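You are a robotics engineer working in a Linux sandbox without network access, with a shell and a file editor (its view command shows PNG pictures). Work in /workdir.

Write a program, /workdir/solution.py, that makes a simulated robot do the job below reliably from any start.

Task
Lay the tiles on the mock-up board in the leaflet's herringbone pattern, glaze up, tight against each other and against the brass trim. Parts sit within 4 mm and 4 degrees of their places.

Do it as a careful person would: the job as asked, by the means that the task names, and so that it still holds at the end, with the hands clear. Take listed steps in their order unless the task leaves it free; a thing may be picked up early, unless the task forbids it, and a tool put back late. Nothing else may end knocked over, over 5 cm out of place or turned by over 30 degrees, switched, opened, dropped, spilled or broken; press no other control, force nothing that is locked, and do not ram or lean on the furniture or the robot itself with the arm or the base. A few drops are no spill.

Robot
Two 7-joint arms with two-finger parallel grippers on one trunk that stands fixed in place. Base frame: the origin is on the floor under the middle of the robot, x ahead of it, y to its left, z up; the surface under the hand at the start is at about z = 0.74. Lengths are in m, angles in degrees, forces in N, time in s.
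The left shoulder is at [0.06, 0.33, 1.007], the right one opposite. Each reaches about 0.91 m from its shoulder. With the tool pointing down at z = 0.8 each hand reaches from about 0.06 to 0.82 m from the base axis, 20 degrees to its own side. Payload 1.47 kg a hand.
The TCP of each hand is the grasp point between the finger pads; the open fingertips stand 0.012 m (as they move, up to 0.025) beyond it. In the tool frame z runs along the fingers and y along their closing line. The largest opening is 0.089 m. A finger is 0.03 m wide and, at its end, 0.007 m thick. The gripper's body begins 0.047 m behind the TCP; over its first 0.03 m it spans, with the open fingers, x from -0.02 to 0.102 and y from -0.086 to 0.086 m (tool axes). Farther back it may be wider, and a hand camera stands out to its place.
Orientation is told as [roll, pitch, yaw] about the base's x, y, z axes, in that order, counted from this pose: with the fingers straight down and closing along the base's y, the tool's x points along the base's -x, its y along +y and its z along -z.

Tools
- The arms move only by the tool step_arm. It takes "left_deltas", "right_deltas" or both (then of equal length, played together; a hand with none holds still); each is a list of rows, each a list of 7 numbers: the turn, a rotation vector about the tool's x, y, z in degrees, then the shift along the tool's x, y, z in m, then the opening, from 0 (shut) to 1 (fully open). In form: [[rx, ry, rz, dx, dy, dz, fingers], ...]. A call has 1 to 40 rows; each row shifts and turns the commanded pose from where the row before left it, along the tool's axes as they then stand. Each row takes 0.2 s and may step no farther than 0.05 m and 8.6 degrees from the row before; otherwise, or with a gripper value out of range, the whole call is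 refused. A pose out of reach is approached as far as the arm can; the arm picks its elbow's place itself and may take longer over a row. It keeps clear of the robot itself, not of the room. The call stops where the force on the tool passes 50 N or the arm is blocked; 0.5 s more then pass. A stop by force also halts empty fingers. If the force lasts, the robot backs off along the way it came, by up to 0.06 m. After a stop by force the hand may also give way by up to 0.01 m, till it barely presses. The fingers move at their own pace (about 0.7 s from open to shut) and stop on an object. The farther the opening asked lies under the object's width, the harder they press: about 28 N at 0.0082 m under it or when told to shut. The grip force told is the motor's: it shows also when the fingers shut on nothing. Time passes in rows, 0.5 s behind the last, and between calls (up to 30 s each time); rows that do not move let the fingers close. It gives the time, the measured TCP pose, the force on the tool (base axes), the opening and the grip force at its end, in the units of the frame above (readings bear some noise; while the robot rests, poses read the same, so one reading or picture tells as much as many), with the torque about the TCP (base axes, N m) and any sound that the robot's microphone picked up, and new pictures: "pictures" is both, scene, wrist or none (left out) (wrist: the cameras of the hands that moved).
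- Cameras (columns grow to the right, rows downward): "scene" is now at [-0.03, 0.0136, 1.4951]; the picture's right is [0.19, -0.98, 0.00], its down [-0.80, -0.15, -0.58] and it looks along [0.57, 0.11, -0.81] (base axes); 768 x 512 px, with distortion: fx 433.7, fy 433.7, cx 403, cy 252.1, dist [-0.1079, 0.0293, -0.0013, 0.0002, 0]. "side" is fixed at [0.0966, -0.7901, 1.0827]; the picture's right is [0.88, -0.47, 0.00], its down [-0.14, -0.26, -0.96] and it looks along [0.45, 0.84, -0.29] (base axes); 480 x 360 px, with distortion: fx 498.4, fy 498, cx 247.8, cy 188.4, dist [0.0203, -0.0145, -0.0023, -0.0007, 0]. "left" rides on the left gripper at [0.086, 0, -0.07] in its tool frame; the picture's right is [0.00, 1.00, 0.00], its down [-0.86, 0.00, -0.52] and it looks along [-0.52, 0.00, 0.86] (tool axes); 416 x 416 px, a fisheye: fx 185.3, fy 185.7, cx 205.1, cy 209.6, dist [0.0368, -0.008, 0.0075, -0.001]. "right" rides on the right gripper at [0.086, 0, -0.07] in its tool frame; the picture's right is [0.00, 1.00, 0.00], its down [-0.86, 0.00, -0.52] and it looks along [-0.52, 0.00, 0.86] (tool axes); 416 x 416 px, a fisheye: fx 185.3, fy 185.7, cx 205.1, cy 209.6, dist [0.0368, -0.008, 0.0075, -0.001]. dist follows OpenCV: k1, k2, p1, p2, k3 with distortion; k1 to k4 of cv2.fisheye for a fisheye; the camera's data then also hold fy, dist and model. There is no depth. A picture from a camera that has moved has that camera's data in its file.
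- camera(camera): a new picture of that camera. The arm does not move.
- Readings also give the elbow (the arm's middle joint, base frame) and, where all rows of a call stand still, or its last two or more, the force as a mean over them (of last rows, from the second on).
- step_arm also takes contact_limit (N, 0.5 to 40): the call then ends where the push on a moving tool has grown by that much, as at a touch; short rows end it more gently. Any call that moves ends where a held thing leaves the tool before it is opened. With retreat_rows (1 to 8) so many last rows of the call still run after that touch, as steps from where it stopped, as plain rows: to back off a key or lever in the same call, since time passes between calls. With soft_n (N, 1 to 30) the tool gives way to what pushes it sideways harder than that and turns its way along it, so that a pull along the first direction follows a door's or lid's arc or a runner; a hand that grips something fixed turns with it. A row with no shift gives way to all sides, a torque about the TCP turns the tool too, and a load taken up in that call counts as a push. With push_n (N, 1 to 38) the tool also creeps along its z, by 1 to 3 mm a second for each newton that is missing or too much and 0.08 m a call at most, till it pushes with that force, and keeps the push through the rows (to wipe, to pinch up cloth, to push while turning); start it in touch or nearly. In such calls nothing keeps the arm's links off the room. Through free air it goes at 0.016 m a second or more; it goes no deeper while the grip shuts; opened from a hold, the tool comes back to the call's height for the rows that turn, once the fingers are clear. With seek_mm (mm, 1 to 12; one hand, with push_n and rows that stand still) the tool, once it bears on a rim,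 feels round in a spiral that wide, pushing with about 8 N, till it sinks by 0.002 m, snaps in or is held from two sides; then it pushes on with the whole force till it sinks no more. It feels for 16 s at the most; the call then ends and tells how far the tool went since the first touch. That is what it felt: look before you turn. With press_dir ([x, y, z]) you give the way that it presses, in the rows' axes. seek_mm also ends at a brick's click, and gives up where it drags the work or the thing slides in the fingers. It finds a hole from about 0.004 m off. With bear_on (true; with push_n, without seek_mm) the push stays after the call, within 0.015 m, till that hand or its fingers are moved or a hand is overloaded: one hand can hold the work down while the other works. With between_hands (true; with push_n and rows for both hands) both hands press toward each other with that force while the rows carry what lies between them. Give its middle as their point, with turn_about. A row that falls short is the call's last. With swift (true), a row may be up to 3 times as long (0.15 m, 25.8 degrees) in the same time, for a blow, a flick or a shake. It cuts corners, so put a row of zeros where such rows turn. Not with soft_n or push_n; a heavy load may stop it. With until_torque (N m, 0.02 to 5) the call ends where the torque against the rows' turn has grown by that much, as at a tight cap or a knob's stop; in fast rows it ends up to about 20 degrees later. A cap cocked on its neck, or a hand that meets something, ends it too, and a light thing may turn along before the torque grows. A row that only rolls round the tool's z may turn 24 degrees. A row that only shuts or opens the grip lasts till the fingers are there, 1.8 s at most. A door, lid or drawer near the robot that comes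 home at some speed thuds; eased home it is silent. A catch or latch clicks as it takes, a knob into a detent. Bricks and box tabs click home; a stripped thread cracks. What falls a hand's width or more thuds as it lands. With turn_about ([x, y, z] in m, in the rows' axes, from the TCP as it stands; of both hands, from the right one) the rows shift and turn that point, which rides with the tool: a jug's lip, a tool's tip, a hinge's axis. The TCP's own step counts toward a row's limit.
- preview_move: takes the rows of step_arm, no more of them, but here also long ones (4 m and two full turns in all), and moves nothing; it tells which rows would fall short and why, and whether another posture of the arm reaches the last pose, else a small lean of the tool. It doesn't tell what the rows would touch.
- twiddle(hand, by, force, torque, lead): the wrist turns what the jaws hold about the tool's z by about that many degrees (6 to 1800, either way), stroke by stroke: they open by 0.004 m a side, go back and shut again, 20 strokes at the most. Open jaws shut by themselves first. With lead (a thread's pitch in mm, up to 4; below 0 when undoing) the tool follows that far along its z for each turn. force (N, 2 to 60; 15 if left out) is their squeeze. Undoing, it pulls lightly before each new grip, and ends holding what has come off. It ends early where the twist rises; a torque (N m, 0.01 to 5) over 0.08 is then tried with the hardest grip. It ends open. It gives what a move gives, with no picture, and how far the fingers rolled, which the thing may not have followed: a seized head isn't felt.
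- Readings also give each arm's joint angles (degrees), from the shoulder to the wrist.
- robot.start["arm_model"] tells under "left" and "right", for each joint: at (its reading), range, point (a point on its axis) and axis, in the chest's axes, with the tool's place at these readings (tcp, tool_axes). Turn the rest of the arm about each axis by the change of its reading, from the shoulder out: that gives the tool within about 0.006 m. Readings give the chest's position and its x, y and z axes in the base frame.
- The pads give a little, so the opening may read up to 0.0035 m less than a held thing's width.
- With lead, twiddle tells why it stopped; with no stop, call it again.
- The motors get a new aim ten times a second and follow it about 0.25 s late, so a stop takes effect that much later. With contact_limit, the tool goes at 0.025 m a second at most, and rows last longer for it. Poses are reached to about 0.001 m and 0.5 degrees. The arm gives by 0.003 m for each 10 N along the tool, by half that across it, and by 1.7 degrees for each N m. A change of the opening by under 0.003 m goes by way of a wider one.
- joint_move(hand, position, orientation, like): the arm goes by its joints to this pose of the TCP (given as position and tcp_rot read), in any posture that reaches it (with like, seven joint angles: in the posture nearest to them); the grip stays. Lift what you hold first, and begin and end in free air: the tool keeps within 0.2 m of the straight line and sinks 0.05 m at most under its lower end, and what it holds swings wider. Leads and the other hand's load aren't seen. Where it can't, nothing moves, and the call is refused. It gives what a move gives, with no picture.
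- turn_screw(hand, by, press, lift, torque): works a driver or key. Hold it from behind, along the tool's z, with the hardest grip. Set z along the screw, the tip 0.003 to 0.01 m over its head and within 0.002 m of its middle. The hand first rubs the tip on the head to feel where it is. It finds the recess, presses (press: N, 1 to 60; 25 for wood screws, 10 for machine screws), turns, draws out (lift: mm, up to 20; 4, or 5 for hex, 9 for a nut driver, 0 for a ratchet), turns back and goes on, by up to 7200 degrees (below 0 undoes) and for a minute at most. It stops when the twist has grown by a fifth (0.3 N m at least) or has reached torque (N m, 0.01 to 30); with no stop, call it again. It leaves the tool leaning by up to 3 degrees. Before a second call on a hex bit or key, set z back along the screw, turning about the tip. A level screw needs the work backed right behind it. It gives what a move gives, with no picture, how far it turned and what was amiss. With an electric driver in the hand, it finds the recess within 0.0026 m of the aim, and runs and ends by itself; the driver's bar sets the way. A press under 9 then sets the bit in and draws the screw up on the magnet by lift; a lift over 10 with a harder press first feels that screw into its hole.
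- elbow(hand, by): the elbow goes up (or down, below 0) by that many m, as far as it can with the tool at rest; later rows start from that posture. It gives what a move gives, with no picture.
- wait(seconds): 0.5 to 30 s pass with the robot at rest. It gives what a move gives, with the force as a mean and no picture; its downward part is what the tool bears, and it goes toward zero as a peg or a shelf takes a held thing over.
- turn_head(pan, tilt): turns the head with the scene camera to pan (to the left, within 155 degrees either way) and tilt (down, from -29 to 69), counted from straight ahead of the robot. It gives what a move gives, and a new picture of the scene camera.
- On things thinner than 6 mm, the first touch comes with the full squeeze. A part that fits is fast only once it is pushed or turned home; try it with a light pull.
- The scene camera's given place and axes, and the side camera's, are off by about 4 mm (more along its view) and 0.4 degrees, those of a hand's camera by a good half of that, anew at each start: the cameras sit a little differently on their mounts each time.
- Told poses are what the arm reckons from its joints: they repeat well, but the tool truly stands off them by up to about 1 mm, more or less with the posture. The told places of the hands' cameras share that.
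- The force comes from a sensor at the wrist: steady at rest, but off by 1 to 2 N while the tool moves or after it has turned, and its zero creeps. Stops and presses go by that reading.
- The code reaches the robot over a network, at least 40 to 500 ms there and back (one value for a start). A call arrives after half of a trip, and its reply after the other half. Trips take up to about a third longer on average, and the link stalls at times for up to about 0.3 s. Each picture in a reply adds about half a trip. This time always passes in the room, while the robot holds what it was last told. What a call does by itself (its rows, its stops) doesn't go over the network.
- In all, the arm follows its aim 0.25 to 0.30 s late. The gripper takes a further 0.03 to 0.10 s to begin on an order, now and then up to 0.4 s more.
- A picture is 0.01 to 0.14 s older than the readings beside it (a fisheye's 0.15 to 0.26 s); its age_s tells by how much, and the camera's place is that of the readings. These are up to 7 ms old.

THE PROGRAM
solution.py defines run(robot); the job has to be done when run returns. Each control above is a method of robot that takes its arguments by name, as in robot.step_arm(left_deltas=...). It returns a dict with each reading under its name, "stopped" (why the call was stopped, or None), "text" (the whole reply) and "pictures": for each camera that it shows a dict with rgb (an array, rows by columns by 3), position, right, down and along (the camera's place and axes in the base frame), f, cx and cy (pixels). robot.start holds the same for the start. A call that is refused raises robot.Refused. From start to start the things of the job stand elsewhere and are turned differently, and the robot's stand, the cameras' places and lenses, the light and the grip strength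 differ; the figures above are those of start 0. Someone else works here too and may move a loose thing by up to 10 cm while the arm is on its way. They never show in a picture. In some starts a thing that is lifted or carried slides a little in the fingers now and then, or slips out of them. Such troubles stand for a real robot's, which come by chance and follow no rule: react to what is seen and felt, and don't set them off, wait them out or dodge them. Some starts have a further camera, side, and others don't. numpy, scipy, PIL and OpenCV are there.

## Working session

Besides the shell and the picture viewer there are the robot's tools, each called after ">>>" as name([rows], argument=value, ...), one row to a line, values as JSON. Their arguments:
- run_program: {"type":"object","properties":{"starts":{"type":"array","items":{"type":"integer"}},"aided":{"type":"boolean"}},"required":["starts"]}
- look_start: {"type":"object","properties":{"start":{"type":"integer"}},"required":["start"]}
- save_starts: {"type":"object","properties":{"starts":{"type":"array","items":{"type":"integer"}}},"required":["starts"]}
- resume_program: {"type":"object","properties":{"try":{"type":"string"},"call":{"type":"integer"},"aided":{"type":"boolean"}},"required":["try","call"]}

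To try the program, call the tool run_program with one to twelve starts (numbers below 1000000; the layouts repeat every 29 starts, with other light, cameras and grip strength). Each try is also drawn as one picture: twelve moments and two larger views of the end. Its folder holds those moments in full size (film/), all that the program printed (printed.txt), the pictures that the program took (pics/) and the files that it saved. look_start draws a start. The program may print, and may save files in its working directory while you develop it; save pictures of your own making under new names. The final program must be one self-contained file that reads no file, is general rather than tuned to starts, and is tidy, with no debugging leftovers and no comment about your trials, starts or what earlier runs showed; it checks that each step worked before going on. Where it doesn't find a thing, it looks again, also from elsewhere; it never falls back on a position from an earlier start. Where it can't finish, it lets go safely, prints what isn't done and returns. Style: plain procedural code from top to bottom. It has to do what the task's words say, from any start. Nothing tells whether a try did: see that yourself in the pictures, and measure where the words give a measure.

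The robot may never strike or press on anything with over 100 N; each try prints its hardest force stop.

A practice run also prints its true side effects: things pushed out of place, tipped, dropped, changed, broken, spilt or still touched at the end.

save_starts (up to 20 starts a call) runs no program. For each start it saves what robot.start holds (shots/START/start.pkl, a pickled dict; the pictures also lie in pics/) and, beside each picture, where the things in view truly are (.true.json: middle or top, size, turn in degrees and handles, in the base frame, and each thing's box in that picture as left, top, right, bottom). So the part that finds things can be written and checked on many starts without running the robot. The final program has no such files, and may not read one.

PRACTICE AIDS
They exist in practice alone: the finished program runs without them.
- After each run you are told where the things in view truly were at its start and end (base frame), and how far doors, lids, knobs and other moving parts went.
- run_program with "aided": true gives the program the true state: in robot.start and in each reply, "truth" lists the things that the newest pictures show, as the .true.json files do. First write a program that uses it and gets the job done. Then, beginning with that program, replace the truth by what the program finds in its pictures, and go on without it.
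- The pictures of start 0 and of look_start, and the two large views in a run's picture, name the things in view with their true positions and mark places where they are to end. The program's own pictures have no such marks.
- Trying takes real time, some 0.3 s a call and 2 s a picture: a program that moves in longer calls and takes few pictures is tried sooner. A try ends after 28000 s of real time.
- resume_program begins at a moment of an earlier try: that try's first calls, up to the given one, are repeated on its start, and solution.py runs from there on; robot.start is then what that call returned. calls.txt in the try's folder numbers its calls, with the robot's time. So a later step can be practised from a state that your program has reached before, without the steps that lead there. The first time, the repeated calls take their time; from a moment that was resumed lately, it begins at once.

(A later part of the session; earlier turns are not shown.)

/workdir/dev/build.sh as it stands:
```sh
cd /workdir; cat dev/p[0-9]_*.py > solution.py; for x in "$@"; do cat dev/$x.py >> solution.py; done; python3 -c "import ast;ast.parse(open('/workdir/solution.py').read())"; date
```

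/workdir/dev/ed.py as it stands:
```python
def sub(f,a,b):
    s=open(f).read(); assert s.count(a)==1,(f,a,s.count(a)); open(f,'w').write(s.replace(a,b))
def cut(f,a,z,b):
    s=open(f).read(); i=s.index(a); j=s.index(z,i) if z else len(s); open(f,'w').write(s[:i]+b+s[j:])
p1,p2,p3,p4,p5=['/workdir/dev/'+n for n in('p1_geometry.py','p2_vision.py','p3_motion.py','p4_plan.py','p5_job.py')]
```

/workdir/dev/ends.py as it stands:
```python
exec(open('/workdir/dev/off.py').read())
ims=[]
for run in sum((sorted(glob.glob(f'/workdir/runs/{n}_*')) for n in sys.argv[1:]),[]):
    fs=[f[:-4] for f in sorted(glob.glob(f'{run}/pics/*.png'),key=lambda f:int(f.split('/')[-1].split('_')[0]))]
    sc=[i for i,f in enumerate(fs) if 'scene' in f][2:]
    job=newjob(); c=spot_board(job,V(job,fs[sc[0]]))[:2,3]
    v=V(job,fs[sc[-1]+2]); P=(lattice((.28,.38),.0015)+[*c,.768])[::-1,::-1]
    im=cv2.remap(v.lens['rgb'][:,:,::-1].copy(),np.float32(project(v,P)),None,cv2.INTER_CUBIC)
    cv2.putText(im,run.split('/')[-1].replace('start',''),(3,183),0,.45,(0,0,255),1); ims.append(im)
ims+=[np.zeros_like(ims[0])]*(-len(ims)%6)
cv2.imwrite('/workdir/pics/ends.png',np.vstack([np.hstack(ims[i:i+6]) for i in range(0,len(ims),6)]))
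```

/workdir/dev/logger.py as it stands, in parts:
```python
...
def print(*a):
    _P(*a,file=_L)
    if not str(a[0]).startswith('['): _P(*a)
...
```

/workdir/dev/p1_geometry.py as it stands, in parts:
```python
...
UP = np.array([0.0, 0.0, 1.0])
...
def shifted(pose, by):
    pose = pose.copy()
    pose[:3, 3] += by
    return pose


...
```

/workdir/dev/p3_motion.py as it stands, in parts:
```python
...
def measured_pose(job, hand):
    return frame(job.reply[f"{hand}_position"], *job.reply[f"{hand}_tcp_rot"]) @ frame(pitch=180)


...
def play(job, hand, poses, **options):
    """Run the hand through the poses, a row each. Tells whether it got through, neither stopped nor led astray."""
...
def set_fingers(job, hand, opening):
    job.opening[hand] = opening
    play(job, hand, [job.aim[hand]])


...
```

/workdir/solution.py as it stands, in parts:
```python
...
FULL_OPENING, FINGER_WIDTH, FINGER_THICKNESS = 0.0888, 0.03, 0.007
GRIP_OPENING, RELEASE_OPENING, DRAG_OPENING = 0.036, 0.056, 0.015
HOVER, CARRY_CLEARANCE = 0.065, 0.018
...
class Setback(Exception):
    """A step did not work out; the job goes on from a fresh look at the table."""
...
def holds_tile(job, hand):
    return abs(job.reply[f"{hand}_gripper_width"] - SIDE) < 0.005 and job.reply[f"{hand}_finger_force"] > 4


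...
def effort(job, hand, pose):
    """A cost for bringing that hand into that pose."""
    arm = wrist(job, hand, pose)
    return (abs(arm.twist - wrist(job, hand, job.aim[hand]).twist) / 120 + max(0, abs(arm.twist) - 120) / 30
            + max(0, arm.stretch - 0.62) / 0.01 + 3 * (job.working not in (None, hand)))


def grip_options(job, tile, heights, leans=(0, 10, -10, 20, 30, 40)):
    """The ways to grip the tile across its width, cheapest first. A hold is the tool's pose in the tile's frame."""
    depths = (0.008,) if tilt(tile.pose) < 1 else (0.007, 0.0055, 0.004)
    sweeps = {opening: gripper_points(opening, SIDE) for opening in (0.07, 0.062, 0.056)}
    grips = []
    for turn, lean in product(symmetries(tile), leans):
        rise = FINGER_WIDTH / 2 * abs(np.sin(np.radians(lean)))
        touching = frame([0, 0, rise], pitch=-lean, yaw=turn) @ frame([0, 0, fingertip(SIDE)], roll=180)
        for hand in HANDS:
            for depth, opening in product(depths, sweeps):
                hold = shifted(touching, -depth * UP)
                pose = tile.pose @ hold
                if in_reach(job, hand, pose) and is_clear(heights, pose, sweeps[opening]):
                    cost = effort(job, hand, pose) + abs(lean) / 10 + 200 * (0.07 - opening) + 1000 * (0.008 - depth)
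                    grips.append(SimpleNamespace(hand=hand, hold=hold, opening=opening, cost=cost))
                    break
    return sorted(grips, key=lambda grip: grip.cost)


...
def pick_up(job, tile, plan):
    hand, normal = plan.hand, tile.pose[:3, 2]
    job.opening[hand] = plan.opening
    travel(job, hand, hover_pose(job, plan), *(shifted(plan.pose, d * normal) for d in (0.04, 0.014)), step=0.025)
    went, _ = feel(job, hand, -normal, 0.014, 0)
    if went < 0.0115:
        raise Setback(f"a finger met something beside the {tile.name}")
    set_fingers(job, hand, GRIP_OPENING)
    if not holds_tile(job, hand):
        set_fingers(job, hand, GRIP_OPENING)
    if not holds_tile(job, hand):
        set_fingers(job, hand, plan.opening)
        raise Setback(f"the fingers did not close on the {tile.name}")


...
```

View /workdir/pics/ends.png

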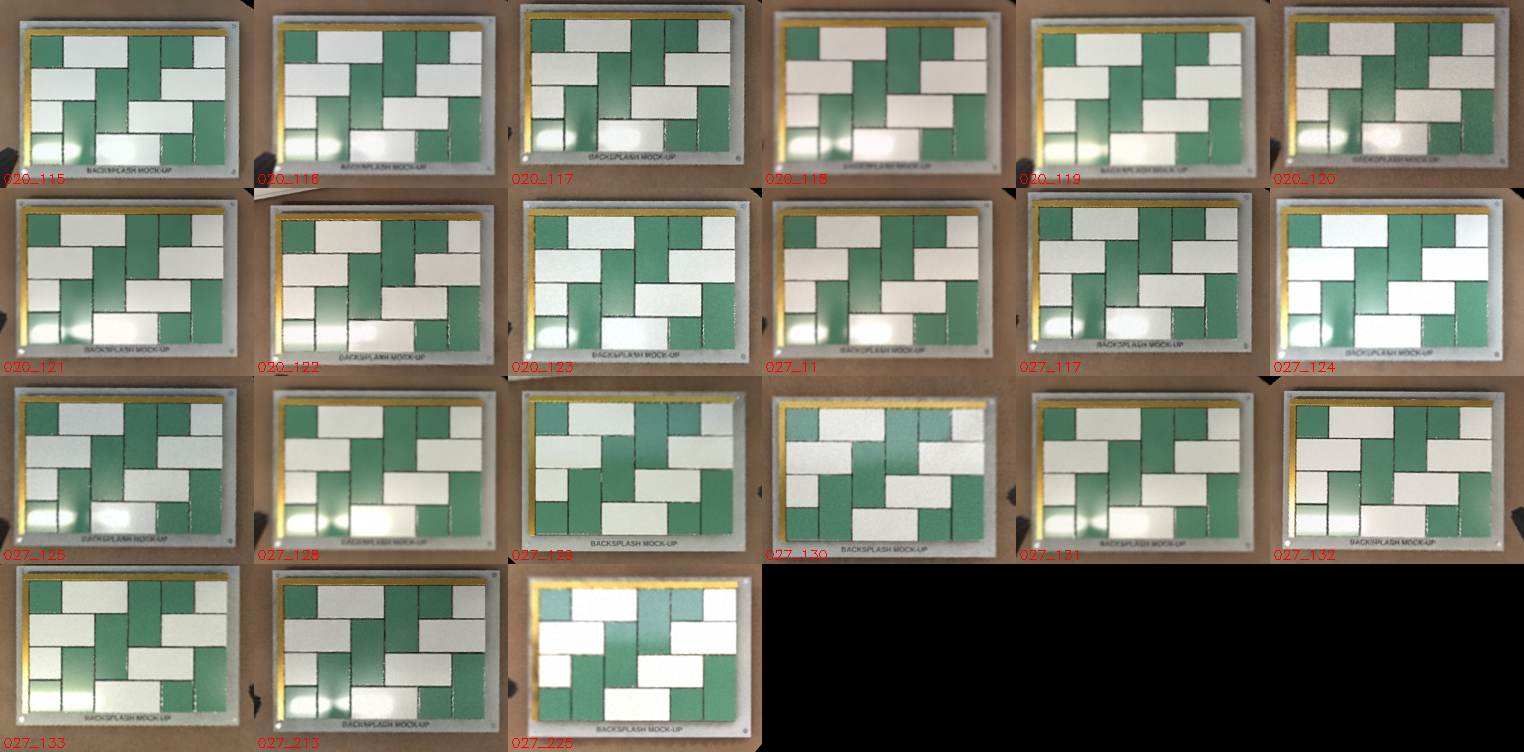

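>>> run_program(starts=[5107,18342,77015,130961,264118,391577,508230,642809,785463,936724])

```text
start 5107: the program ran to its end; ended at 1111 s after 363 calls; force stops 0; side effects: none; picture: runs/028_start5107/film.png
truly, at the start (base frame, m): green half tile middle [0.669, -0.216, 0.745], turned -112.0 degrees; white backsplash tile middle [0.722, 0.41, 0.745], turned 77.0 degrees; white backsplash tile middle [0.817, -0.084, 0.745], turned -144.0 degrees; white half tile middle [0.431, -0.116, 0.745], turned -123.0 degrees; green half tile middle [0.809, 0.393, 0.745], turned 6.0 degrees; green backsplash tile middle [0.414, 0.579, 0.745], turned 120.0 degrees; green backsplash tile middle [0.71, -0.112, 0.745], turned -89.0 degrees; green backsplash tile middle [0.461, 0.313, 0.745], turned -54.0 degrees; green half tile middle [0.592, 0.541, 0.745], turned -97.0 degrees; white half tile middle [0.553, -0.356, 0.745], turned -120.0 degrees; white backsplash tile middle [0.563, -0.089, 0.745], turned -13.0 degrees; white backsplash tile middle [0.843, 0.555, 0.745], turned 126.0 degrees; white backsplash tile middle [0.592, 0.437, 0.745], turned -120.0 degrees; green half tile middle [0.519, -0.193, 0.745], turned 158.0 degrees; green backsplash tile middle [0.717, 0.572, 0.745], turned -114.0 degrees
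truly, at the end (base frame, m): green half tile middle [0.586, 0.077, 0.763], turned -90.0 degrees; white backsplash tile middle [0.636, 0.102, 0.763], turned 90.0 degrees; white backsplash tile middle [0.686, 0.052, 0.763], turned -90.0 degrees; white half tile middle [0.636, 0.276, 0.763], turned -90.0 degrees; green half tile middle [0.735, 0.077, 0.763], turned 0.0 degrees; green backsplash tile middle [0.661, 0.176, 0.763], turned 180.0 degrees; green backsplash tile middle [0.611, 0.027, 0.763], turned -180.0 degrees; green backsplash tile middle [0.611, 0.226, 0.763], turned 0.0 degrees; green half tile middle [0.735, 0.276, 0.763], turned -90.0 degrees; white half tile middle [0.735, 0.027, 0.763], turned -180.0 degrees; white backsplash tile middle [0.686, 0.251, 0.763], turned 90.0 degrees; white backsplash tile middle [0.586, 0.151, 0.763], turned -90.0 degrees; white backsplash tile middle [0.735, 0.201, 0.763], turned -90.0 degrees; green half tile middle [0.586, 0.276, 0.763], turned -180.0 degrees; green backsplash tile middle [0.71, 0.126, 0.763], turned 0.0 degrees
Setback: the white tile slipped out of the fingers
All 15 tiles are laid and checked.

start 18342: the program ran to its end; ended at 1199 s after 378 calls; force stops 0; side effects: none; picture: runs/028_start18342/film.png
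truly, at the start (base frame, m): green half tile middle [0.688, -0.452, 0.745], turned -117.0 degrees; white backsplash tile middle [0.659, 0.253, 0.745], turned -89.0 degrees; white backsplash tile middle [0.782, -0.317, 0.745], turned -30.0 degrees; white half tile middle [0.447, -0.288, 0.745], turned -53.0 degrees; green half tile middle [0.731, 0.267, 0.745], turned 16.0 degrees; green backsplash tile middle [0.31, 0.431, 0.745], turned -126.0 degrees; green backsplash tile middle [0.666, -0.29, 0.745], turned -102.0 degrees; green backsplash tile middle [0.333, 0.22, 0.745], turned 29.0 degrees; green half tile middle [0.469, 0.298, 0.745], turned -33.0 degrees; white half tile middle [0.559, -0.382, 0.745], turned 9.0 degrees; white backsplash tile middle [0.55, -0.278, 0.745], turned -56.0 degrees; white backsplash tile middle [0.856, 0.322, 0.745], turned 73.0 degrees; white backsplash tile middle [0.557, 0.263, 0.745], turned 93.0 degrees; green half tile middle [0.586, -0.515, 0.745], turned 141.0 degrees; green backsplash tile middle [0.701, 0.413, 0.745], turned 59.0 degrees; tile leaflet middle [0.938, 0.01, 0.873], turned -92.0 degrees
truly, at the end (base frame, m): green half tile middle [0.685, -0.073, 0.763], turned -90.0 degrees; white backsplash tile middle [0.636, -0.099, 0.763], turned -90.0 degrees; white backsplash tile middle [0.586, -0.048, 0.763], turned -90.0 degrees; white half tile middle [0.586, 0.126, 0.763], turned 0.0 degrees; green half tile middle [0.536, 0.126, 0.763], turned 0.0 degrees; green backsplash tile middle [0.561, -0.123, 0.763], turned 180.0 degrees; green backsplash tile middle [0.561, 0.076, 0.763], turned 180.0 degrees; green backsplash tile middle [0.611, 0.026, 0.763], turned 0.0 degrees; green half tile middle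 [0.685, 0.126, 0.763], turned 0.0 degrees; white half tile middle [0.685, -0.123, 0.763], turned 0.0 degrees; white backsplash tile middle [0.636, 0.101, 0.763], turned -90.0 degrees; white backsplash tile middle [0.536, 0.001, 0.763], turned 90.0 degrees; white backsplash tile middle [0.685, 0.051, 0.763], turned 90.0 degrees; green half tile middle [0.536, -0.073, 0.763], turned 180.0 degrees; green backsplash tile middle [0.66, -0.024, 0.763], turned 0.0 degrees
Setback: the white tile slipped out of the fingers
All 15 tiles are laid and checked.

start 77015: the program ran to its end; ended at 1050 s after 357 calls; force stops 0; side effects: none; picture: runs/028_start77015/film.png
truly, at the start (base frame, m): green half tile middle [0.649, -0.355, 0.745], turned -55.0 degrees; white backsplash tile middle [0.694, 0.324, 0.745], turned 30.0 degrees; white backsplash tile middle [0.772, -0.248, 0.745], turned -69.0 degrees; white half tile middle [0.331, -0.046, 0.745], turned 67.0 degrees; green half tile middle [0.805, 0.308, 0.745], turned 66.0 degrees; green backsplash tile middle [0.47, 0.577, 0.745], turned -4.0 degrees; green backsplash tile middle [0.673, -0.187, 0.745], turned -92.0 degrees; green backsplash tile middle [0.459, 0.412, 0.745], turned 89.0 degrees; green half tile middle [0.537, 0.406, 0.745], turned 179.0 degrees; white half tile middle [0.534, -0.408, 0.745], turned -14.0 degrees; white backsplash tile middle [0.551, -0.193, 0.745], turned -21.0 degrees; white backsplash tile middle [0.828, 0.465, 0.745], turned -47.0 degrees; white backsplash tile middle [0.542, 0.309, 0.745], turned -106.0 degrees; green half tile middle [0.547, -0.31, 0.745], turned -62.0 degrees; green backsplash tile middle [0.669, 0.484, 0.745], turned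 -77.0 degrees
truly, at the end (base frame, m): green half tile middle [0.685, -0.023, 0.763], turned 0.0 degrees; white backsplash tile middle [0.636, 0.151, 0.763], turned 90.0 degrees; white backsplash tile middle [0.585, 0.002, 0.763], turned -90.0 degrees; white half tile middle [0.586, 0.176, 0.763], turned 90.0 degrees; green half tile middle [0.536, -0.023, 0.763], turned 0.0 degrees; green backsplash tile middle [0.561, -0.074, 0.763], turned 0.0 degrees; green backsplash tile middle [0.561, 0.126, 0.763], turned 180.0 degrees; green backsplash tile middle [0.611, 0.076, 0.763], turned 180.0 degrees; green half tile middle [0.685, 0.176, 0.763], turned -180.0 degrees; white half tile middle [0.685, -0.073, 0.763], turned 0.0 degrees; white backsplash tile middle [0.636, -0.049, 0.763], turned -90.0 degrees; white backsplash tile middle [0.535, 0.051, 0.763], turned -90.0 degrees; white backsplash tile middle [0.685, 0.101, 0.763], turned -90.0 degrees; green half tile middle [0.536, 0.176, 0.763], turned -90.0 degrees; green backsplash tile middle [0.66, 0.026, 0.763], turned 0.0 degrees
Setback: the fingers did not close on the green tile
All 15 tiles are laid and checked.

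start 130961: the program ran to its end; ended at 1119 s after 391 calls; force stops 0; side effects: none; picture: runs/028_start130961/film.png
truly, at the start (base frame, m): green half tile middle [0.772, -0.311, 0.745], turned -96.0 degrees; white backsplash tile middle [0.65, 0.297, 0.745], turned -84.0 degrees; white backsplash tile middle [0.847, -0.165, 0.745], turned 93.0 degrees; white half tile middle [0.352, -0.085, 0.745], turned 168.0 degrees; green half tile middle [0.75, 0.273, 0.745], turned -90.0 degrees; green backsplash tile middle [0.303, 0.418, 0.745], turned 8.0 degrees; green backsplash tile middle [0.692, -0.196, 0.745], turned -66.0 degrees; green backsplash tile middle [0.361, 0.307, 0.745], turned -46.0 degrees; green half tile middle [0.451, 0.449, 0.745], turned -137.0 degrees; white half tile middle [0.681, -0.404, 0.745], turned -72.0 degrees; white backsplash tile middle [0.57, -0.203, 0.745], turned 128.0 degrees; white backsplash tile middle [0.827, 0.48, 0.745], turned -106.0 degrees; white backsplash tile middle [0.542, 0.323, 0.745], turned -147.0 degrees; green half tile middle [0.42, -0.176, 0.745], turned 148.0 degrees; green backsplash tile middle [0.677, 0.443, 0.745], turned 79.0 degrees
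truly, at the end (base frame, m): green half tile middle [0.535, -0.023, 0.763], turned 0.0 degrees; white backsplash tile middle [0.685, 0.101, 0.763], turned -90.0 degrees; white backsplash tile middle [0.535, 0.051, 0.763], turned 90.0 degrees; white half tile middle [0.586, 0.176, 0.763], turned -180.0 degrees; green half tile middle [0.685, 0.176, 0.763], turned -90.0 degrees; green backsplash tile middle [0.56, -0.073, 0.763], turned 0.0 degrees; green backsplash tile middle [0.611, 0.076, 0.763], turned 0.0 degrees; green backsplash tile middle [0.561, 0.126, 0.763], turned 0.0 degrees; green half tile middle [0.536, 0.176, 0.763], turned 180.0 degrees; white half tile middle [0.685, -0.073, 0.763], turned -90.0 degrees; white backsplash tile middle [0.636, -0.049, 0.763], turned 90.0 degrees; white backsplash tile middle [0.585, 0.002, 0.763], turned -90.0 degrees; white backsplash tile middle [0.636, 0.151, 0.763], turned -90.0 degrees; green half tile middle [0.685, -0.023, 0.763], turned -180.0 degrees; green backsplash tile middle [0.66, 0.026, 0.763], turned -180.0 degrees
Setback: a finger met something beside the white half tile
Setback: the white tile slipped out of the fingers
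All 15 tiles are laid and checked.

start 264118: the program ran to its end; ended at 1232 s after 408 calls; force stops 0; side effects: none; picture: runs/028_start264118/film.png
truly, at the start (base frame, m): green half tile middle [0.706, -0.36, 0.745], turned -151.0 degrees; white backsplash tile middle [0.753, 0.344, 0.745], turned 92.0 degrees; white backsplash tile middle [0.822, -0.333, 0.745], turned -24.0 degrees; white half tile middle [0.455, -0.127, 0.745], turned -173.0 degrees; green half tile middle [0.849, 0.276, 0.745], turned -87.0 degrees; green backsplash tile middle [0.405, 0.422, 0.745], turned 170.0 degrees; green backsplash tile middle [0.767, -0.193, 0.745], turned 134.0 degrees; green backsplash tile middle [0.468, 0.283, 0.745], turned -95.0 degrees; green half tile middle [0.575, 0.363, 0.745], turned 117.0 degrees; white half tile middle [0.498, -0.248, 0.745], turned -72.0 degrees; white backsplash tile middle [0.626, -0.205, 0.745], turned -87.0 degrees; white backsplash tile middle [0.827, 0.488, 0.745], turned 70.0 degrees; white backsplash tile middle [0.664, 0.292, 0.745], turned -90.0 degrees; green half tile middle [0.359, -0.237, 0.745], turned 39.0 degrees; green backsplash tile middle [0.686, 0.541, 0.745], turned -112.0 degrees
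truly, at the end (base frame, m): green half tile middle [0.586, 0.176, 0.763], turned 180.0 degrees; white backsplash tile middle [0.686, 0.151, 0.763], turned 90.0 degrees; white backsplash tile middle [0.635, 0.002, 0.763], turned 90.0 degrees; white half tile middle [0.636, 0.176, 0.763], turned 180.0 degrees; green half tile middle [0.735, -0.023, 0.763], turned -90.0 degrees; green backsplash tile middle [0.661, 0.076, 0.763], turned 180.0 degrees; green backsplash tile middle [0.71, 0.026, 0.763], turned -180.0 degrees; green backsplash tile middle [0.611, 0.126, 0.763], turned 0.0 degrees; green half tile middle [0.735, 0.176, 0.763], turned 90.0 degrees; white half tile middle [0.735, -0.073, 0.763], turned -90.0 degrees; white backsplash tile middle [0.686, -0.048, 0.763], turned -90.0 degrees; white backsplash tile middle [0.586, 0.051, 0.763], turned -90.0 degrees; white backsplash tile middle [0.735, 0.101, 0.763], turned -90.0 degrees; green half tile middle [0.586, -0.023, 0.763], turned 0.0 degrees; green backsplash tile middle [0.61, -0.073, 0.763], turned 180.0 degrees
Setback: the green half tile slipped out of the fingers
Setback: the green tile slipped out of the fingers
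Setback: the white tile slipped out of the fingers
Setback: the green tile slipped out of the fingers
All 15 tiles are laid and checked.

start 391577: the program ran to its end; ended at 992 s after 354 calls; force stops 0; side effects: none; picture: runs/028_start391577/film.png
truly, at the start (base frame, m): green half tile middle [0.769, -0.453, 0.745], turned -45.0 degrees; white backsplash tile middle [0.733, 0.308, 0.745], turned -31.0 degrees; white backsplash tile middle [0.814, -0.28, 0.745], turned 10.0 degrees; white half tile middle [0.456, -0.259, 0.745], turned 13.0 degrees; green half tile middle [0.91, 0.293, 0.745], turned 37.0 degrees; green backsplash tile middle [0.457, 0.361, 0.745], turned -150.0 degrees; green backsplash tile middle [0.694, -0.274, 0.745], turned 120.0 degrees; green backsplash tile middle [0.463, 0.166, 0.745], turned 179.0 degrees; green half tile middle [0.61, 0.465, 0.745], turned 177.0 degrees; white half tile middle [0.602, -0.391, 0.745], turned -123.0 degrees; white backsplash tile middle [0.581, -0.298, 0.745], turned -4.0 degrees; white backsplash tile middle [0.822, 0.451, 0.745], turned 83.0 degrees; white backsplash tile middle [0.582, 0.282, 0.745], turned -112.0 degrees; green half tile middle [0.474, -0.401, 0.745], turned 131.0 degrees; green backsplash tile middle [0.715, 0.496, 0.745], turned 112.0 degrees
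truly, at the end (base frame, m): green half tile middle [0.735, 0.126, 0.763], turned -90.0 degrees; white backsplash tile middle [0.686, 0.101, 0.763], turned -90.0 degrees; white backsplash tile middle [0.636, -0.048, 0.763], turned 90.0 degrees; white half tile middle [0.636, 0.126, 0.763], turned 0.0 degrees; green half tile middle [0.586, -0.073, 0.763], turned 0.0 degrees; green backsplash tile middle [0.61, -0.123, 0.763], turned 180.0 degrees; green backsplash tile middle [0.661, 0.026, 0.763], turned 0.0 degrees; green backsplash tile middle [0.61, 0.076, 0.763], turned 180.0 degrees; green half tile middle [0.735, -0.073, 0.763], turned -90.0 degrees; white half tile middle [0.735, -0.123, 0.763], turned -90.0 degrees; white backsplash tile middle [0.686, -0.098, 0.763], turned 90.0 degrees; white backsplash tile middle [0.585, 0.001, 0.763], turned -90.0 degrees; white backsplash tile middle [0.735, 0.051, 0.763], turned -90.0 degrees; green half tile middle [0.586, 0.126, 0.763], turned 180.0 degrees; green backsplash tile middle [0.71, -0.024, 0.763], turned -180.0 degrees
Setback: a finger met something beside the green half tile
All 15 tiles are laid and checked.

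start 508230: the program ran to its end; ended at 1078 s after 370 calls; force stops 0; side effects: none; picture: runs/028_start508230/film.png
truly, at the start (base frame, m): green half tile middle [0.681, -0.416, 0.745], turned 120.0 degrees; white backsplash tile middle [0.829, 0.168, 0.745], turned -59.0 degrees; white backsplash tile middle [0.86, -0.198, 0.745], turned -87.0 degrees; white half tile middle [0.47, -0.317, 0.745], turned 94.0 degrees; green half tile middle [0.711, 0.268, 0.745], turned -79.0 degrees; green backsplash tile middle [0.511, 0.415, 0.745], turned 32.0 degrees; green backsplash tile middle [0.764, -0.247, 0.745], turned -80.0 degrees; green backsplash tile middle [0.319, 0.183, 0.745], turned -116.0 degrees; green half tile middle [0.613, 0.379, 0.745], turned 79.0 degrees; white half tile middle [0.597, -0.41, 0.745], turned 162.0 degrees; white backsplash tile middle [0.637, -0.291, 0.745], turned -78.0 degrees; white backsplash tile middle [0.889, 0.355, 0.745], turned -20.0 degrees; white backsplash tile middle [0.479, 0.267, 0.745], turned -78.0 degrees; green half tile middle [0.456, -0.413, 0.745], turned 37.0 degrees; green backsplash tile middle [0.763, 0.407, 0.745], turned -108.0 degrees
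truly, at the end (base frame, m): green half tile middle [0.735, -0.073, 0.763], turned -180.0 degrees; white backsplash tile middle [0.635, -0.048, 0.763], turned -90.0 degrees; white backsplash tile middle [0.586, 0.001, 0.763], turned -90.0 degrees; white half tile middle [0.636, 0.126, 0.763], turned 90.0 degrees; green half tile middle [0.735, 0.126, 0.763], turned -90.0 degrees; green backsplash tile middle [0.661, 0.026, 0.763], turned 0.0 degrees; green backsplash tile middle [0.71, -0.024, 0.763], turned -180.0 degrees; green backsplash tile middle [0.611, 0.076, 0.763], turned 0.0 degrees; green half tile middle [0.586, 0.126, 0.763], turned 90.0 degrees; white half tile middle [0.735, -0.123, 0.763], turned -180.0 degrees; white backsplash tile middle [0.735, 0.051, 0.763], turned 90.0 degrees; white backsplash tile middle [0.686, -0.099, 0.763], turned -90.0 degrees; white backsplash tile middle [0.686, 0.101, 0.763], turned -90.0 degrees; green half tile middle [0.586, -0.073, 0.763], turned 90.0 degrees; green backsplash tile middle [0.611, -0.123, 0.763], turned -180.0 degrees
All 15 tiles are laid and checked.

start 642809: the program ran to its end; ended at 1173 s after 389 calls; force stops 0; side effects: none; picture: runs/028_start642809/film.png
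truly, at the start (base frame, m): green half tile middle [0.64, -0.416, 0.745], turned 72.0 degrees; white backsplash tile middle [0.66, 0.317, 0.745], turned -94.0 degrees; white backsplash tile middle [0.687, -0.314, 0.745], turned 77.0 degrees; white half tile middle [0.379, -0.25, 0.745], turned 175.0 degrees; green half tile middle [0.832, 0.306, 0.745], turned 92.0 degrees; green backsplash tile middle [0.363, 0.417, 0.745], turned 150.0 degrees; green backsplash tile middle [0.689, -0.188, 0.745], turned -75.0 degrees; green backsplash tile middle [0.444, 0.302, 0.745], turned -133.0 degrees; green half tile middle [0.59, 0.486, 0.745], turned -113.0 degrees; white half tile middle [0.571, -0.318, 0.745], turned -91.0 degrees; white backsplash tile middle [0.559, -0.204, 0.745], turned -91.0 degrees; white backsplash tile middle [0.808, 0.403, 0.745], turned 113.0 degrees; white backsplash tile middle [0.568, 0.348, 0.745], turned 123.0 degrees; green half tile middle [0.488, -0.244, 0.745], turned 17.0 degrees; green backsplash tile middle [0.685, 0.448, 0.745], turned -120.0 degrees
truly, at the end (base frame, m): green half tile middle [0.536, 0.176, 0.763], turned 90.0 degrees; white backsplash tile middle [0.636, 0.151, 0.763], turned -90.0 degrees; white backsplash tile middle [0.585, 0.002, 0.763], turned 90.0 degrees; white half tile middle [0.685, -0.073, 0.763], turned -180.0 degrees; green half tile middle [0.536, -0.023, 0.763], turned 0.0 degrees; green backsplash tile middle [0.66, 0.026, 0.763], turned -180.0 degrees; green backsplash tile middle [0.561, 0.126, 0.763], turned 0.0 degrees; green backsplash tile middle [0.561, -0.073, 0.763], turned -180.0 degrees; green half tile middle [0.685, 0.176, 0.763], turned -180.0 degrees; white half tile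 middle [0.586, 0.176, 0.763], turned -90.0 degrees; white backsplash tile middle [0.636, -0.048, 0.763], turned -90.0 degrees; white backsplash tile middle [0.535, 0.051, 0.763], turned 90.0 degrees; white backsplash tile middle [0.685, 0.101, 0.763], turned 90.0 degrees; green half tile middle [0.685, -0.023, 0.763], turned 0.0 degrees; green backsplash tile middle [0.611, 0.076, 0.763], turned 0.0 degrees
Setback: the fingers did not close on the white half tile
Setback: the green tile slipped out of the fingers
Setback: the green tile slipped out of the fingers
All 15 tiles are laid and checked.

start 785463: the program ran to its end; ended at 997 s after 354 calls; force stops 0; side effects: none; picture: runs/028_start785463/film.png
truly, at the start (base frame, m): green half tile middle [0.688, -0.384, 0.745], turned -144.0 degrees; white backsplash tile middle [0.784, 0.148, 0.745], turned -92.0 degrees; white backsplash tile middle [0.751, -0.263, 0.745], turned 92.0 degrees; white half tile middle [0.402, -0.197, 0.745], turned -92.0 degrees; green half tile middle [0.741, 0.273, 0.745], turned -97.0 degrees; green backsplash tile middle [0.343, 0.436, 0.745], turned -153.0 degrees; green backsplash tile middle [0.64, -0.254, 0.745], turned -103.0 degrees; green backsplash tile middle [0.334, 0.216, 0.745], turned -176.0 degrees; green half tile middle [0.689, 0.455, 0.745], turned -88.0 degrees; white half tile middle [0.466, -0.467, 0.745], turned -44.0 degrees; white backsplash tile middle [0.536, -0.272, 0.745], turned -48.0 degrees; white backsplash tile middle [0.79, 0.392, 0.745], turned 59.0 degrees; white backsplash tile middle [0.497, 0.324, 0.745], turned -57.0 degrees; green half tile middle [0.361, -0.313, 0.745], turned 25.0 degrees; green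 backsplash tile middle [0.637, 0.296, 0.745], turned -78.0 degrees
truly, at the end (base frame, m): green half tile middle [0.685, -0.074, 0.763], turned -90.0 degrees; white backsplash tile middle [0.536, 0.001, 0.763], turned -90.0 degrees; white backsplash tile middle [0.636, 0.101, 0.763], turned 90.0 degrees; white half tile middle [0.586, 0.126, 0.763], turned -90.0 degrees; green half tile middle [0.685, 0.126, 0.763], turned -90.0 degrees; green backsplash tile middle [0.56, -0.123, 0.763], turned 180.0 degrees; green backsplash tile middle [0.611, 0.026, 0.763], turned 180.0 degrees; green backsplash tile middle [0.66, -0.024, 0.763], turned -180.0 degrees; green half tile middle [0.536, 0.126, 0.763], turned -90.0 degrees; white half tile middle [0.685, -0.124, 0.763], turned 0.0 degrees; white backsplash tile middle [0.636, -0.099, 0.763], turned -90.0 degrees; white backsplash tile middle [0.585, -0.048, 0.763], turned 90.0 degrees; white backsplash tile middle [0.685, 0.051, 0.763], turned -90.0 degrees; green half tile middle [0.535, -0.073, 0.763], turned 0.0 degrees; green backsplash tile middle [0.561, 0.076, 0.763], turned 0.0 degrees
All 15 tiles are laid and checked.

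start 936724: the program ran to its end; ended at 970 s after 357 calls; force stops 1, the hardest at 50 N; side effects: none; picture: runs/028_start936724/film.png
truly, at the start (base frame, m): green half tile middle [0.64, -0.416, 0.745], turned 72.0 degrees; white backsplash tile middle [0.66, 0.317, 0.745], turned -94.0 degrees; white backsplash tile middle [0.687, -0.314, 0.745], turned 77.0 degrees; white half tile middle [0.379, -0.25, 0.745], turned 175.0 degrees; green half tile middle [0.832, 0.306, 0.745], turned 92.0 degrees; green backsplash tile middle [0.363, 0.417, 0.745], turned 150.0 degrees; green backsplash tile middle [0.689, -0.188, 0.745], turned -75.0 degrees; green backsplash tile middle [0.444, 0.302, 0.745], turned -133.0 degrees; green half tile middle [0.59, 0.486, 0.745], turned -113.0 degrees; white half tile middle [0.571, -0.318, 0.745], turned -91.0 degrees; white backsplash tile middle [0.559, -0.204, 0.745], turned -91.0 degrees; white backsplash tile middle [0.808, 0.403, 0.745], turned 113.0 degrees; white backsplash tile middle [0.568, 0.348, 0.745], turned 123.0 degrees; green half tile middle [0.488, -0.244, 0.745], turned 17.0 degrees; green backsplash tile middle [0.685, 0.448, 0.745], turned -120.0 degrees
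truly, at the end (base frame, m): green half tile middle [0.536, 0.176, 0.763], turned 90.0 degrees; white backsplash tile middle [0.636, 0.151, 0.763], turned -90.0 degrees; white backsplash tile middle [0.586, 0.002, 0.763], turned 90.0 degrees; white half tile middle [0.685, -0.073, 0.763], turned -180.0 degrees; green half tile middle [0.536, -0.023, 0.763], turned 0.0 degrees; green backsplash tile middle [0.611, 0.076, 0.763], turned 180.0 degrees; green backsplash tile middle [0.561, 0.126, 0.763], turned 0.0 degrees; green backsplash tile middle [0.66, 0.026, 0.763], turned 0.0 degrees; green half tile middle [0.685, 0.176, 0.763], turned -180.0 degrees; white half tile middle [0.586, 0.176, 0.763], turned -90.0 degrees; white backsplash tile middle [0.636, -0.048, 0.763], turned -90.0 degrees; white backsplash tile middle [0.536, 0.051, 0.763], turned 90.0 degrees; white backsplash tile middle [0.685, 0.101, 0.763], turned 90.0 degrees; green half tile middle [0.685, -0.023, 0.763], turned 0.0 degrees; green backsplash tile middle [0.561, -0.074, 0.763], turned -180.0 degrees
Setback: the fingers did not close on the white half tile
All 15 tiles are laid and checked.
```

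```bash
cd /workdir; R=runs/028_start936724; grep -n -i -B8 -A5 "force\|50 N" $R/calls.txt | cut -c1-170 | head -40; echo; sed 's/^[0-9]* [0-9.]* s //' $R/calls.txt | sed 's/[0-9.]\+/N/g' | sort | uniq -c | cut -c1-200; python3 dev/ends.py 028
```

```text
     21 joint_move
    318 step_arm
     18 turn_head
```

View /workdir/pics/ends.png

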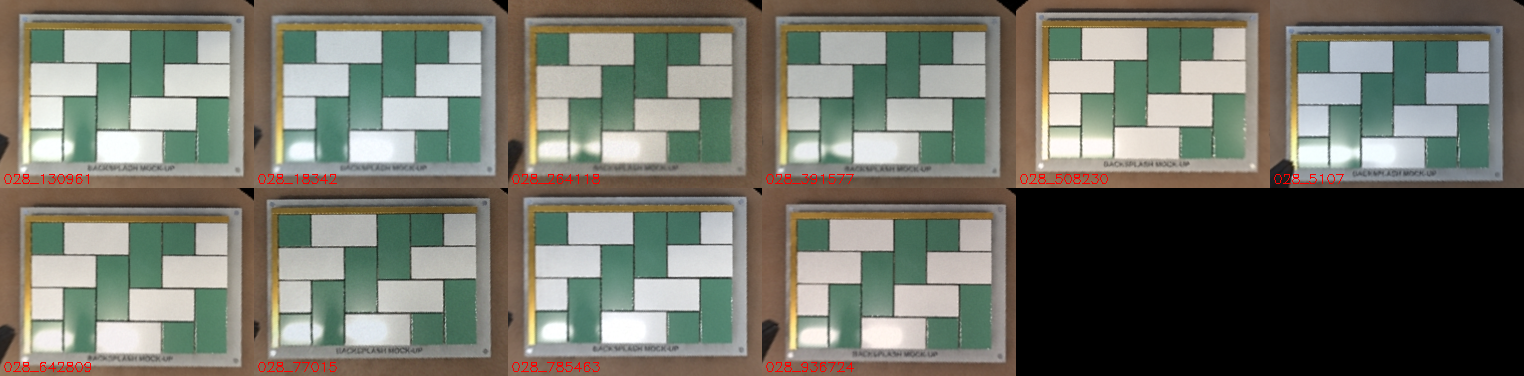

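```bash
cd /workdir && mkdir -p dev/bak15 && cp dev/p[0-9]_*.py solution.py dev/bak15/ && R=runs/028_start936724; grep turn_head $R/calls.txt | cut -d' ' -f1 | tr '\n' ' '; echo; ls $R/pics | grep scene.png | tr '\n' ' '; cat dev/mkrestore.py | head -30
```

```text
3 17 37 57 77 87 107 127 147 168 197 218 238 258 278 304 329 349 
000_scene.png 004_scene.png 025_scene.png 053_scene.png 079_scene.png 103_scene.png 114_scene.png 137_scene.png 160_scene.png 182_scene.png 205_scene.png 236_scene.png 258_scene.png 279_scene.png 300_scene.png 321_scene.png 348_scene.png 374_scene.png 395_scene.png import sys,pickle,base64,zlib
J=pickle.load(open(sys.argv[1],'rb'))['job']
for k in('bare','hidden'): J.pop(k)
open('/workdir/dev/restore.py','w').write(f'''

def begin(robot):
    import pickle,base64,zlib
    job=SimpleNamespace(**pickle.loads(zlib.decompress(base64.b64decode({base64.b64encode(zlib.compress(pickle.dumps(J)))!r}))))
    job.robot=robot; job.reply=robot.start; job.bare=np.ones(MAP_SHAPE,bool); job.hidden=np.zeros(MAP_SHAPE,bool); job.leaflet=np.zeros(MAP_SHAPE,np.float32)
    job.fresh_starts=0; job.setbacks=[t for t in job.setbacks if t is not None]
    for h in HANDS: job.aim[h]=measured_pose(job,h)
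    {sys.argv[2] if len(sys.argv)>2 else ''}
    return job
''')
```

```bash
cd /workdir && sed -n 76,90p runs/028_start936724/calls.txt; cat > dev/probe.py <<'E'


def run(robot):
    s = robot.start
    print({k: v for k, v in s.items() if k in ("stopped", "time_s") or k.endswith(("_position", "_rot", "_force", "width", "torque"))})
    print(s["text"][:300])
    robot.camera(camera="left"); robot.camera(camera="right"); robot.camera(camera="scene")
E
bash dev/build.sh probe
```

```text
76 215.6 s joint_move
77 216.7 s turn_head
78 223.1 s step_arm
79 225.2 s step_arm
80 227.1 s step_arm
81 228.2 s step_arm
82 229.7 s step_arm
83 230.7 s step_arm
84 232.4 s step_arm
85 237.1 s step_arm
86 237.9 s joint_move
87 239.1 s turn_head
88 245.6 s step_arm
89 247.8 s step_arm
90 249.7 s step_arm
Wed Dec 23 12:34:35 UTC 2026
```

>>> resume_program(try="028_start936724", call=81)

```text
start 936724: the program ran to its end; ended at 229 s after 3 calls; force stops 1, the hardest at 50 N; side effects: none; picture: runs/029_start936724/film.png
truly, at the start (base frame, m): green half tile middle [0.64, -0.416, 0.745], turned 72.0 degrees; white backsplash tile middle [0.66, 0.317, 0.745], turned -94.0 degrees; white backsplash tile middle [0.687, -0.314, 0.745], turned 77.0 degrees; white half tile middle [0.379, -0.25, 0.745], turned 175.0 degrees; green half tile middle [0.832, 0.306, 0.745], turned 92.0 degrees; green backsplash tile middle [0.363, 0.417, 0.745], turned 150.0 degrees; green backsplash tile middle [0.689, -0.188, 0.745], turned -75.0 degrees; green backsplash tile middle [0.444, 0.302, 0.745], turned -133.0 degrees; green half tile middle [0.59, 0.486, 0.745], turned -113.0 degrees; white half tile middle [0.571, -0.318, 0.745], turned -91.0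 degrees; white backsplash tile middle [0.559, -0.204, 0.745], turned -91.0 degrees; white backsplash tile middle [0.808, 0.403, 0.745], turned 113.0 degrees; white backsplash tile middle [0.568, 0.348, 0.745], turned 123.0 degrees; green half tile middle [0.488, -0.244, 0.745], turned 17.0 degrees; green backsplash tile middle [0.685, 0.448, 0.745], turned -120.0 degrees
truly, at the end (base frame, m): green half tile middle [0.64, -0.416, 0.745], turned 72.0 degrees; white backsplash tile middle [0.636, 0.15, 0.763], turned -90.0 degrees; white backsplash tile middle [0.687, -0.314, 0.745], turned 77.0 degrees; white half tile middle [0.302, -0.275, 0.745], turned -178.0 degrees; green half tile middle [0.832, 0.306, 0.745], turned 92.0 degrees; green backsplash tile middle [0.363, 0.417, 0.745], turned 150.0 degrees; green backsplash tile middle [0.689, -0.188, 0.745], turned -75.0 degrees; green backsplash tile middle [0.444, 0.302, 0.745], turned -133.0 degrees; green half tile middle [0.685, 0.176, 0.763], turned -180.0 degrees; white half tile middle [0.571, -0.318, 0.745], turned -91.0 degrees; white backsplash tile middle [0.559, -0.204, 0.745], turned -91.0 degrees; white backsplash tile middle [0.808, 0.403, 0.745], turned 113.0 degrees; white backsplash tile middle [0.685, 0.101, 0.763], turned 90.0 degrees; green half tile middle [0.488, -0.244, 0.745], turned 17.0 degrees; green backsplash tile middle [0.685, 0.448, 0.745], turned -120.0 degrees
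{'stopped': 'stopped in row 1 (right hand): the force on the tool passed its limit at 50 N (the readings are from after the stop); the commanded pose is now the measured one', 'time_s': 228.2, 'left_position': [0.1399, 0.7398, 1.057], 'left_tcp_rot': [-0.2, 0.0, 179.8], 'left_contact_force': [-0.1, -0.4, 0.1], 'left_wrist_torque': [0.06, -0.01, 0.01], 'left_gripper_width': 0.0888, 'left_finger_force': 0.1, 'right_position': [0.3782, -0.2497, 0.7644], 'right_tcp_rot': [0.0, -0.1, -94.7], 'right_contact_force': [0.0, 0.0, 0.4], 'right_wrist_torque': [0.01, 0.0, 0.0], 'right_gripper_width': 0.0388, 'right_finger_force': 0.1}
time_s: 228.2
left_position: [0.1399, 0.7398, 1.057]
left_tcp_rot: [-0.2, 0.0, 179.8]
left_contact_force: [-0.1, -0.4, 0.1]
left_mean force: [0.06, -0.46, 0.16]
left_wrist_torque: [0.06, -0.01, 0.01]
left_gripper_width: 0.0888
left_finger_force: 0.1
left_joint angles: [-75.6, -12.2, -3.0, 115.1, -0.
```

```bash
cd /workdir && cat > dev/probe.py <<'E'


def run(robot):
    job = SimpleNamespace(robot=robot, reply=robot.start, aim={}, opening={})
    job.aim["right"] = measured_pose(job, "right")
    def say(tag): print(tag, [job.reply[k] for k in ("stopped", "right_position", "right_contact_force", "right_gripper_width", "right_finger_force")])
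    say("before")
    set_fingers(job, "right", 0.044); say("44")
    start = job.aim["right"]
    for d in (0.0004, 0.0008, 0.0012, 0.0016, 0.002):
        play(job, "right", [shifted(start, -d * UP)] * 2); say(d)
    play(job, "right", [shifted(start, 0.03 * UP)])
E
bash dev/build.sh probe
```

```text
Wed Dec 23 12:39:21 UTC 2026
```

>>> resume_program(try="028_start936724", call=80)

```text
start 936724: the program ran to its end; ended at 235 s after 7 calls; force stops 0; side effects: none; picture: runs/030_start936724/film.png
truly, at the start (base frame, m): green half tile middle [0.64, -0.416, 0.745], turned 72.0 degrees; white backsplash tile middle [0.66, 0.317, 0.745], turned -94.0 degrees; white backsplash tile middle [0.687, -0.314, 0.745], turned 77.0 degrees; white half tile middle [0.379, -0.25, 0.745], turned 175.0 degrees; green half tile middle [0.832, 0.306, 0.745], turned 92.0 degrees; green backsplash tile middle [0.363, 0.417, 0.745], turned 150.0 degrees; green backsplash tile middle [0.689, -0.188, 0.745], turned -75.0 degrees; green backsplash tile middle [0.444, 0.302, 0.745], turned -133.0 degrees; green half tile middle [0.59, 0.486, 0.745], turned -113.0 degrees; white half tile middle [0.571, -0.318, 0.745], turned -91.0 degrees; white backsplash tile middle [0.559, -0.204, 0.745], turned -91.0 degrees; white backsplash tile middle [0.808, 0.403, 0.745], turned 113.0 degrees; white backsplash tile middle [0.568, 0.348, 0.745], turned 123.0 degrees; green half tile middle [0.488, -0.244, 0.745], turned 17.0 degrees; green backsplash tile middle [0.685, 0.448, 0.745], turned -120.0 degrees
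truly, at the end (base frame, m): green half tile middle [0.64, -0.416, 0.745], turned 72.0 degrees; white backsplash tile middle [0.636, 0.15, 0.763], turned -90.0 degrees; white backsplash tile middle [0.687, -0.314, 0.745], turned 77.0 degrees; white half tile middle [0.302, -0.275, 0.745], turned -178.0 degrees; green half tile middle [0.832, 0.306, 0.745], turned 92.0 degrees; green backsplash tile middle [0.363, 0.417, 0.745], turned 150.0 degrees; green backsplash tile middle [0.689, -0.188, 0.745], turned -75.0 degrees; green backsplash tile middle [0.444, 0.302, 0.745], turned -133.0 degrees; green half tile middle [0.685, 0.176, 0.763], turned -180.0 degrees; white half tile middle [0.571, -0.318, 0.745], turned -91.0 degrees; white backsplash tile middle [0.559, -0.204, 0.745], turned -91.0 degrees; white backsplash tile middle [0.808, 0.403, 0.745], turned 113.0 degrees; white backsplash tile middle [0.685, 0.101, 0.763], turned 90.0 degrees; green half tile middle [0.488, -0.244, 0.745], turned 17.0 degrees; green backsplash tile middle [0.685, 0.448, 0.745], turned -120.0 degrees
before [None, [0.3782, -0.2494, 0.7642], [-0.1, 0.1, 0.1], 0.07, 0.1]
44 [None, [0.378, -0.2494, 0.7641], [0.1, 0.0, -0.2], 0.044, 0.1]
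0.0004 [None, [0.3782, -0.2492, 0.7637], [-0.3, 0.5, 2.2], 0.044, 0.6]
0.0008 [None, [0.3782, -0.2492, 0.7637], [0.0, 0.2, 2.4], 0.044, 0.1]
0.0012 [None, [0.3784, -0.2494, 0.7635], [-0.7, 0.0, 4.5], 0.044, 0.8]
0.0016 [None, [0.3784, -0.2494, 0.7635], [-0.7, -0.3, 4.3], 0.044, 1.2]
0.002 [None, [0.3786, -0.2494, 0.7634], [-2.5, -0.4, 8.6], 0.0444, 1.3]
```

```bash
cd /workdir && python3 - <<'E'
exec(open('dev/ed.py').read())
def any_sub(a,b):
    fs=[f for f in (p1,p2,p3,p4,p5) if a in open(f).read()]
    assert len(fs)==1,(a,fs)
    sub(fs[0],a,b)
any_sub('GRIP_OPENING, RELEASE_OPENING, DRAG_OPENING = 0.036, 0.056, 0.015','TOUCH_OPENING, GRIP_OPENING, RELEASE_OPENING, DRAG_OPENING = 0.044, 0.036, 0.056, 0.015')
any_sub('''    set_fingers(job, hand, GRIP_OPENING)
    if not holds_tile(job, hand):
        set_fingers(job, hand, GRIP_OPENING)
    if not holds_tile(job, hand):
        set_fingers(job, hand, plan.opening)
        raise Setback(f"the fingers did not close on the {tile.name}")
''','''    for opening in (TOUCH_OPENING, GRIP_OPENING):  # lightly first: shut on nothing, the tips would reach the table
        set_fingers(job, hand, opening)
        if not holds_tile(job, hand):
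            set_fingers(job, hand, opening)
        if not holds_tile(job, hand):
            set_fingers(job, hand, plan.opening)
            raise Setback(f"the fingers did not close on the {tile.name}")
''')
any_sub('depths = (0.008,) if','depths = (0.0075,) if')
any_sub('1000 * (0.008 - depth)','1000 * (depths[0] - depth)')
any_sub('''                    cost = effort(job, hand, pose) + abs(lean) / 10 + 200 * (0.07 - opening) + 1000 * (depths[0] - depth)
''','''                    cramped = 200 * (0.07 - opening) + 1000 * (depths[0] - depth)
                    cost = effort(job, hand, pose) + abs(lean) / 10 + cramped
''')
E
bash dev/build.sh; awk 'length>120{print FILENAME": "FNR}' solution.py; diff dev/bak15/solution.py solution.py | wc -l; grep -c "^def run" solution.py; md5sum solution.py
```

```text
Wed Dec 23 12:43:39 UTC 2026
28
1
c9bddaf2287a8155f80d400034e1f9f1  solution.py
```

>>> run_program(starts=[936724])

```text
start 936724: the program ran to its end; ended at 931 s after 354 calls; force stops 0; side effects: none; picture: runs/031_start936724/film.png
truly, at the start (base frame, m): green half tile middle [0.64, -0.416, 0.745], turned 72.0 degrees; white backsplash tile middle [0.66, 0.317, 0.745], turned -94.0 degrees; white backsplash tile middle [0.687, -0.314, 0.745], turned 77.0 degrees; white half tile middle [0.379, -0.25, 0.745], turned 175.0 degrees; green half tile middle [0.832, 0.306, 0.745], turned 92.0 degrees; green backsplash tile middle [0.363, 0.417, 0.745], turned 150.0 degrees; green backsplash tile middle [0.689, -0.188, 0.745], turned -75.0 degrees; green backsplash tile middle [0.444, 0.302, 0.745], turned -133.0 degrees; green half tile middle [0.59, 0.486, 0.745], turned -113.0 degrees; white half tile middle [0.571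, -0.318, 0.745], turned -91.0 degrees; white backsplash tile middle [0.559, -0.204, 0.745], turned -91.0 degrees; white backsplash tile middle [0.808, 0.403, 0.745], turned 113.0 degrees; white backsplash tile middle [0.568, 0.348, 0.745], turned 123.0 degrees; green half tile middle [0.488, -0.244, 0.745], turned 17.0 degrees; green backsplash tile middle [0.685, 0.448, 0.745], turned -120.0 degrees
truly, at the end (base frame, m): green half tile middle [0.536, 0.176, 0.763], turned 90.0 degrees; white backsplash tile middle [0.636, 0.151, 0.763], turned -90.0 degrees; white backsplash tile middle [0.585, 0.002, 0.763], turned 90.0 degrees; white half tile middle [0.586, 0.176, 0.763], turned 180.0 degrees; green half tile middle [0.536, -0.023, 0.763], turned 0.0 degrees; green backsplash tile middle [0.611, 0.076, 0.763], turned 180.0 degrees; green backsplash tile middle [0.56, 0.126, 0.763], turned 0.0 degrees; green backsplash tile middle [0.66, 0.026, 0.763], turned 0.0 degrees; green half tile middle [0.685, 0.176, 0.763], turned -180.0 degrees; white half tile middle [0.685, -0.073, 0.763], turned -90.0 degrees; white backsplash tile middle [0.636, -0.048, 0.763], turned -90.0 degrees; white backsplash tile middle [0.535, 0.051, 0.763], turned 90.0 degrees; white backsplash tile middle [0.685, 0.101, 0.763], turned 90.0 degrees; green half tile middle [0.685, -0.023, 0.763], turned 0.0 degrees; green backsplash tile middle [0.561, -0.073, 0.763], turned -180.0 degrees
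All 15 tiles are laid and checked.
```

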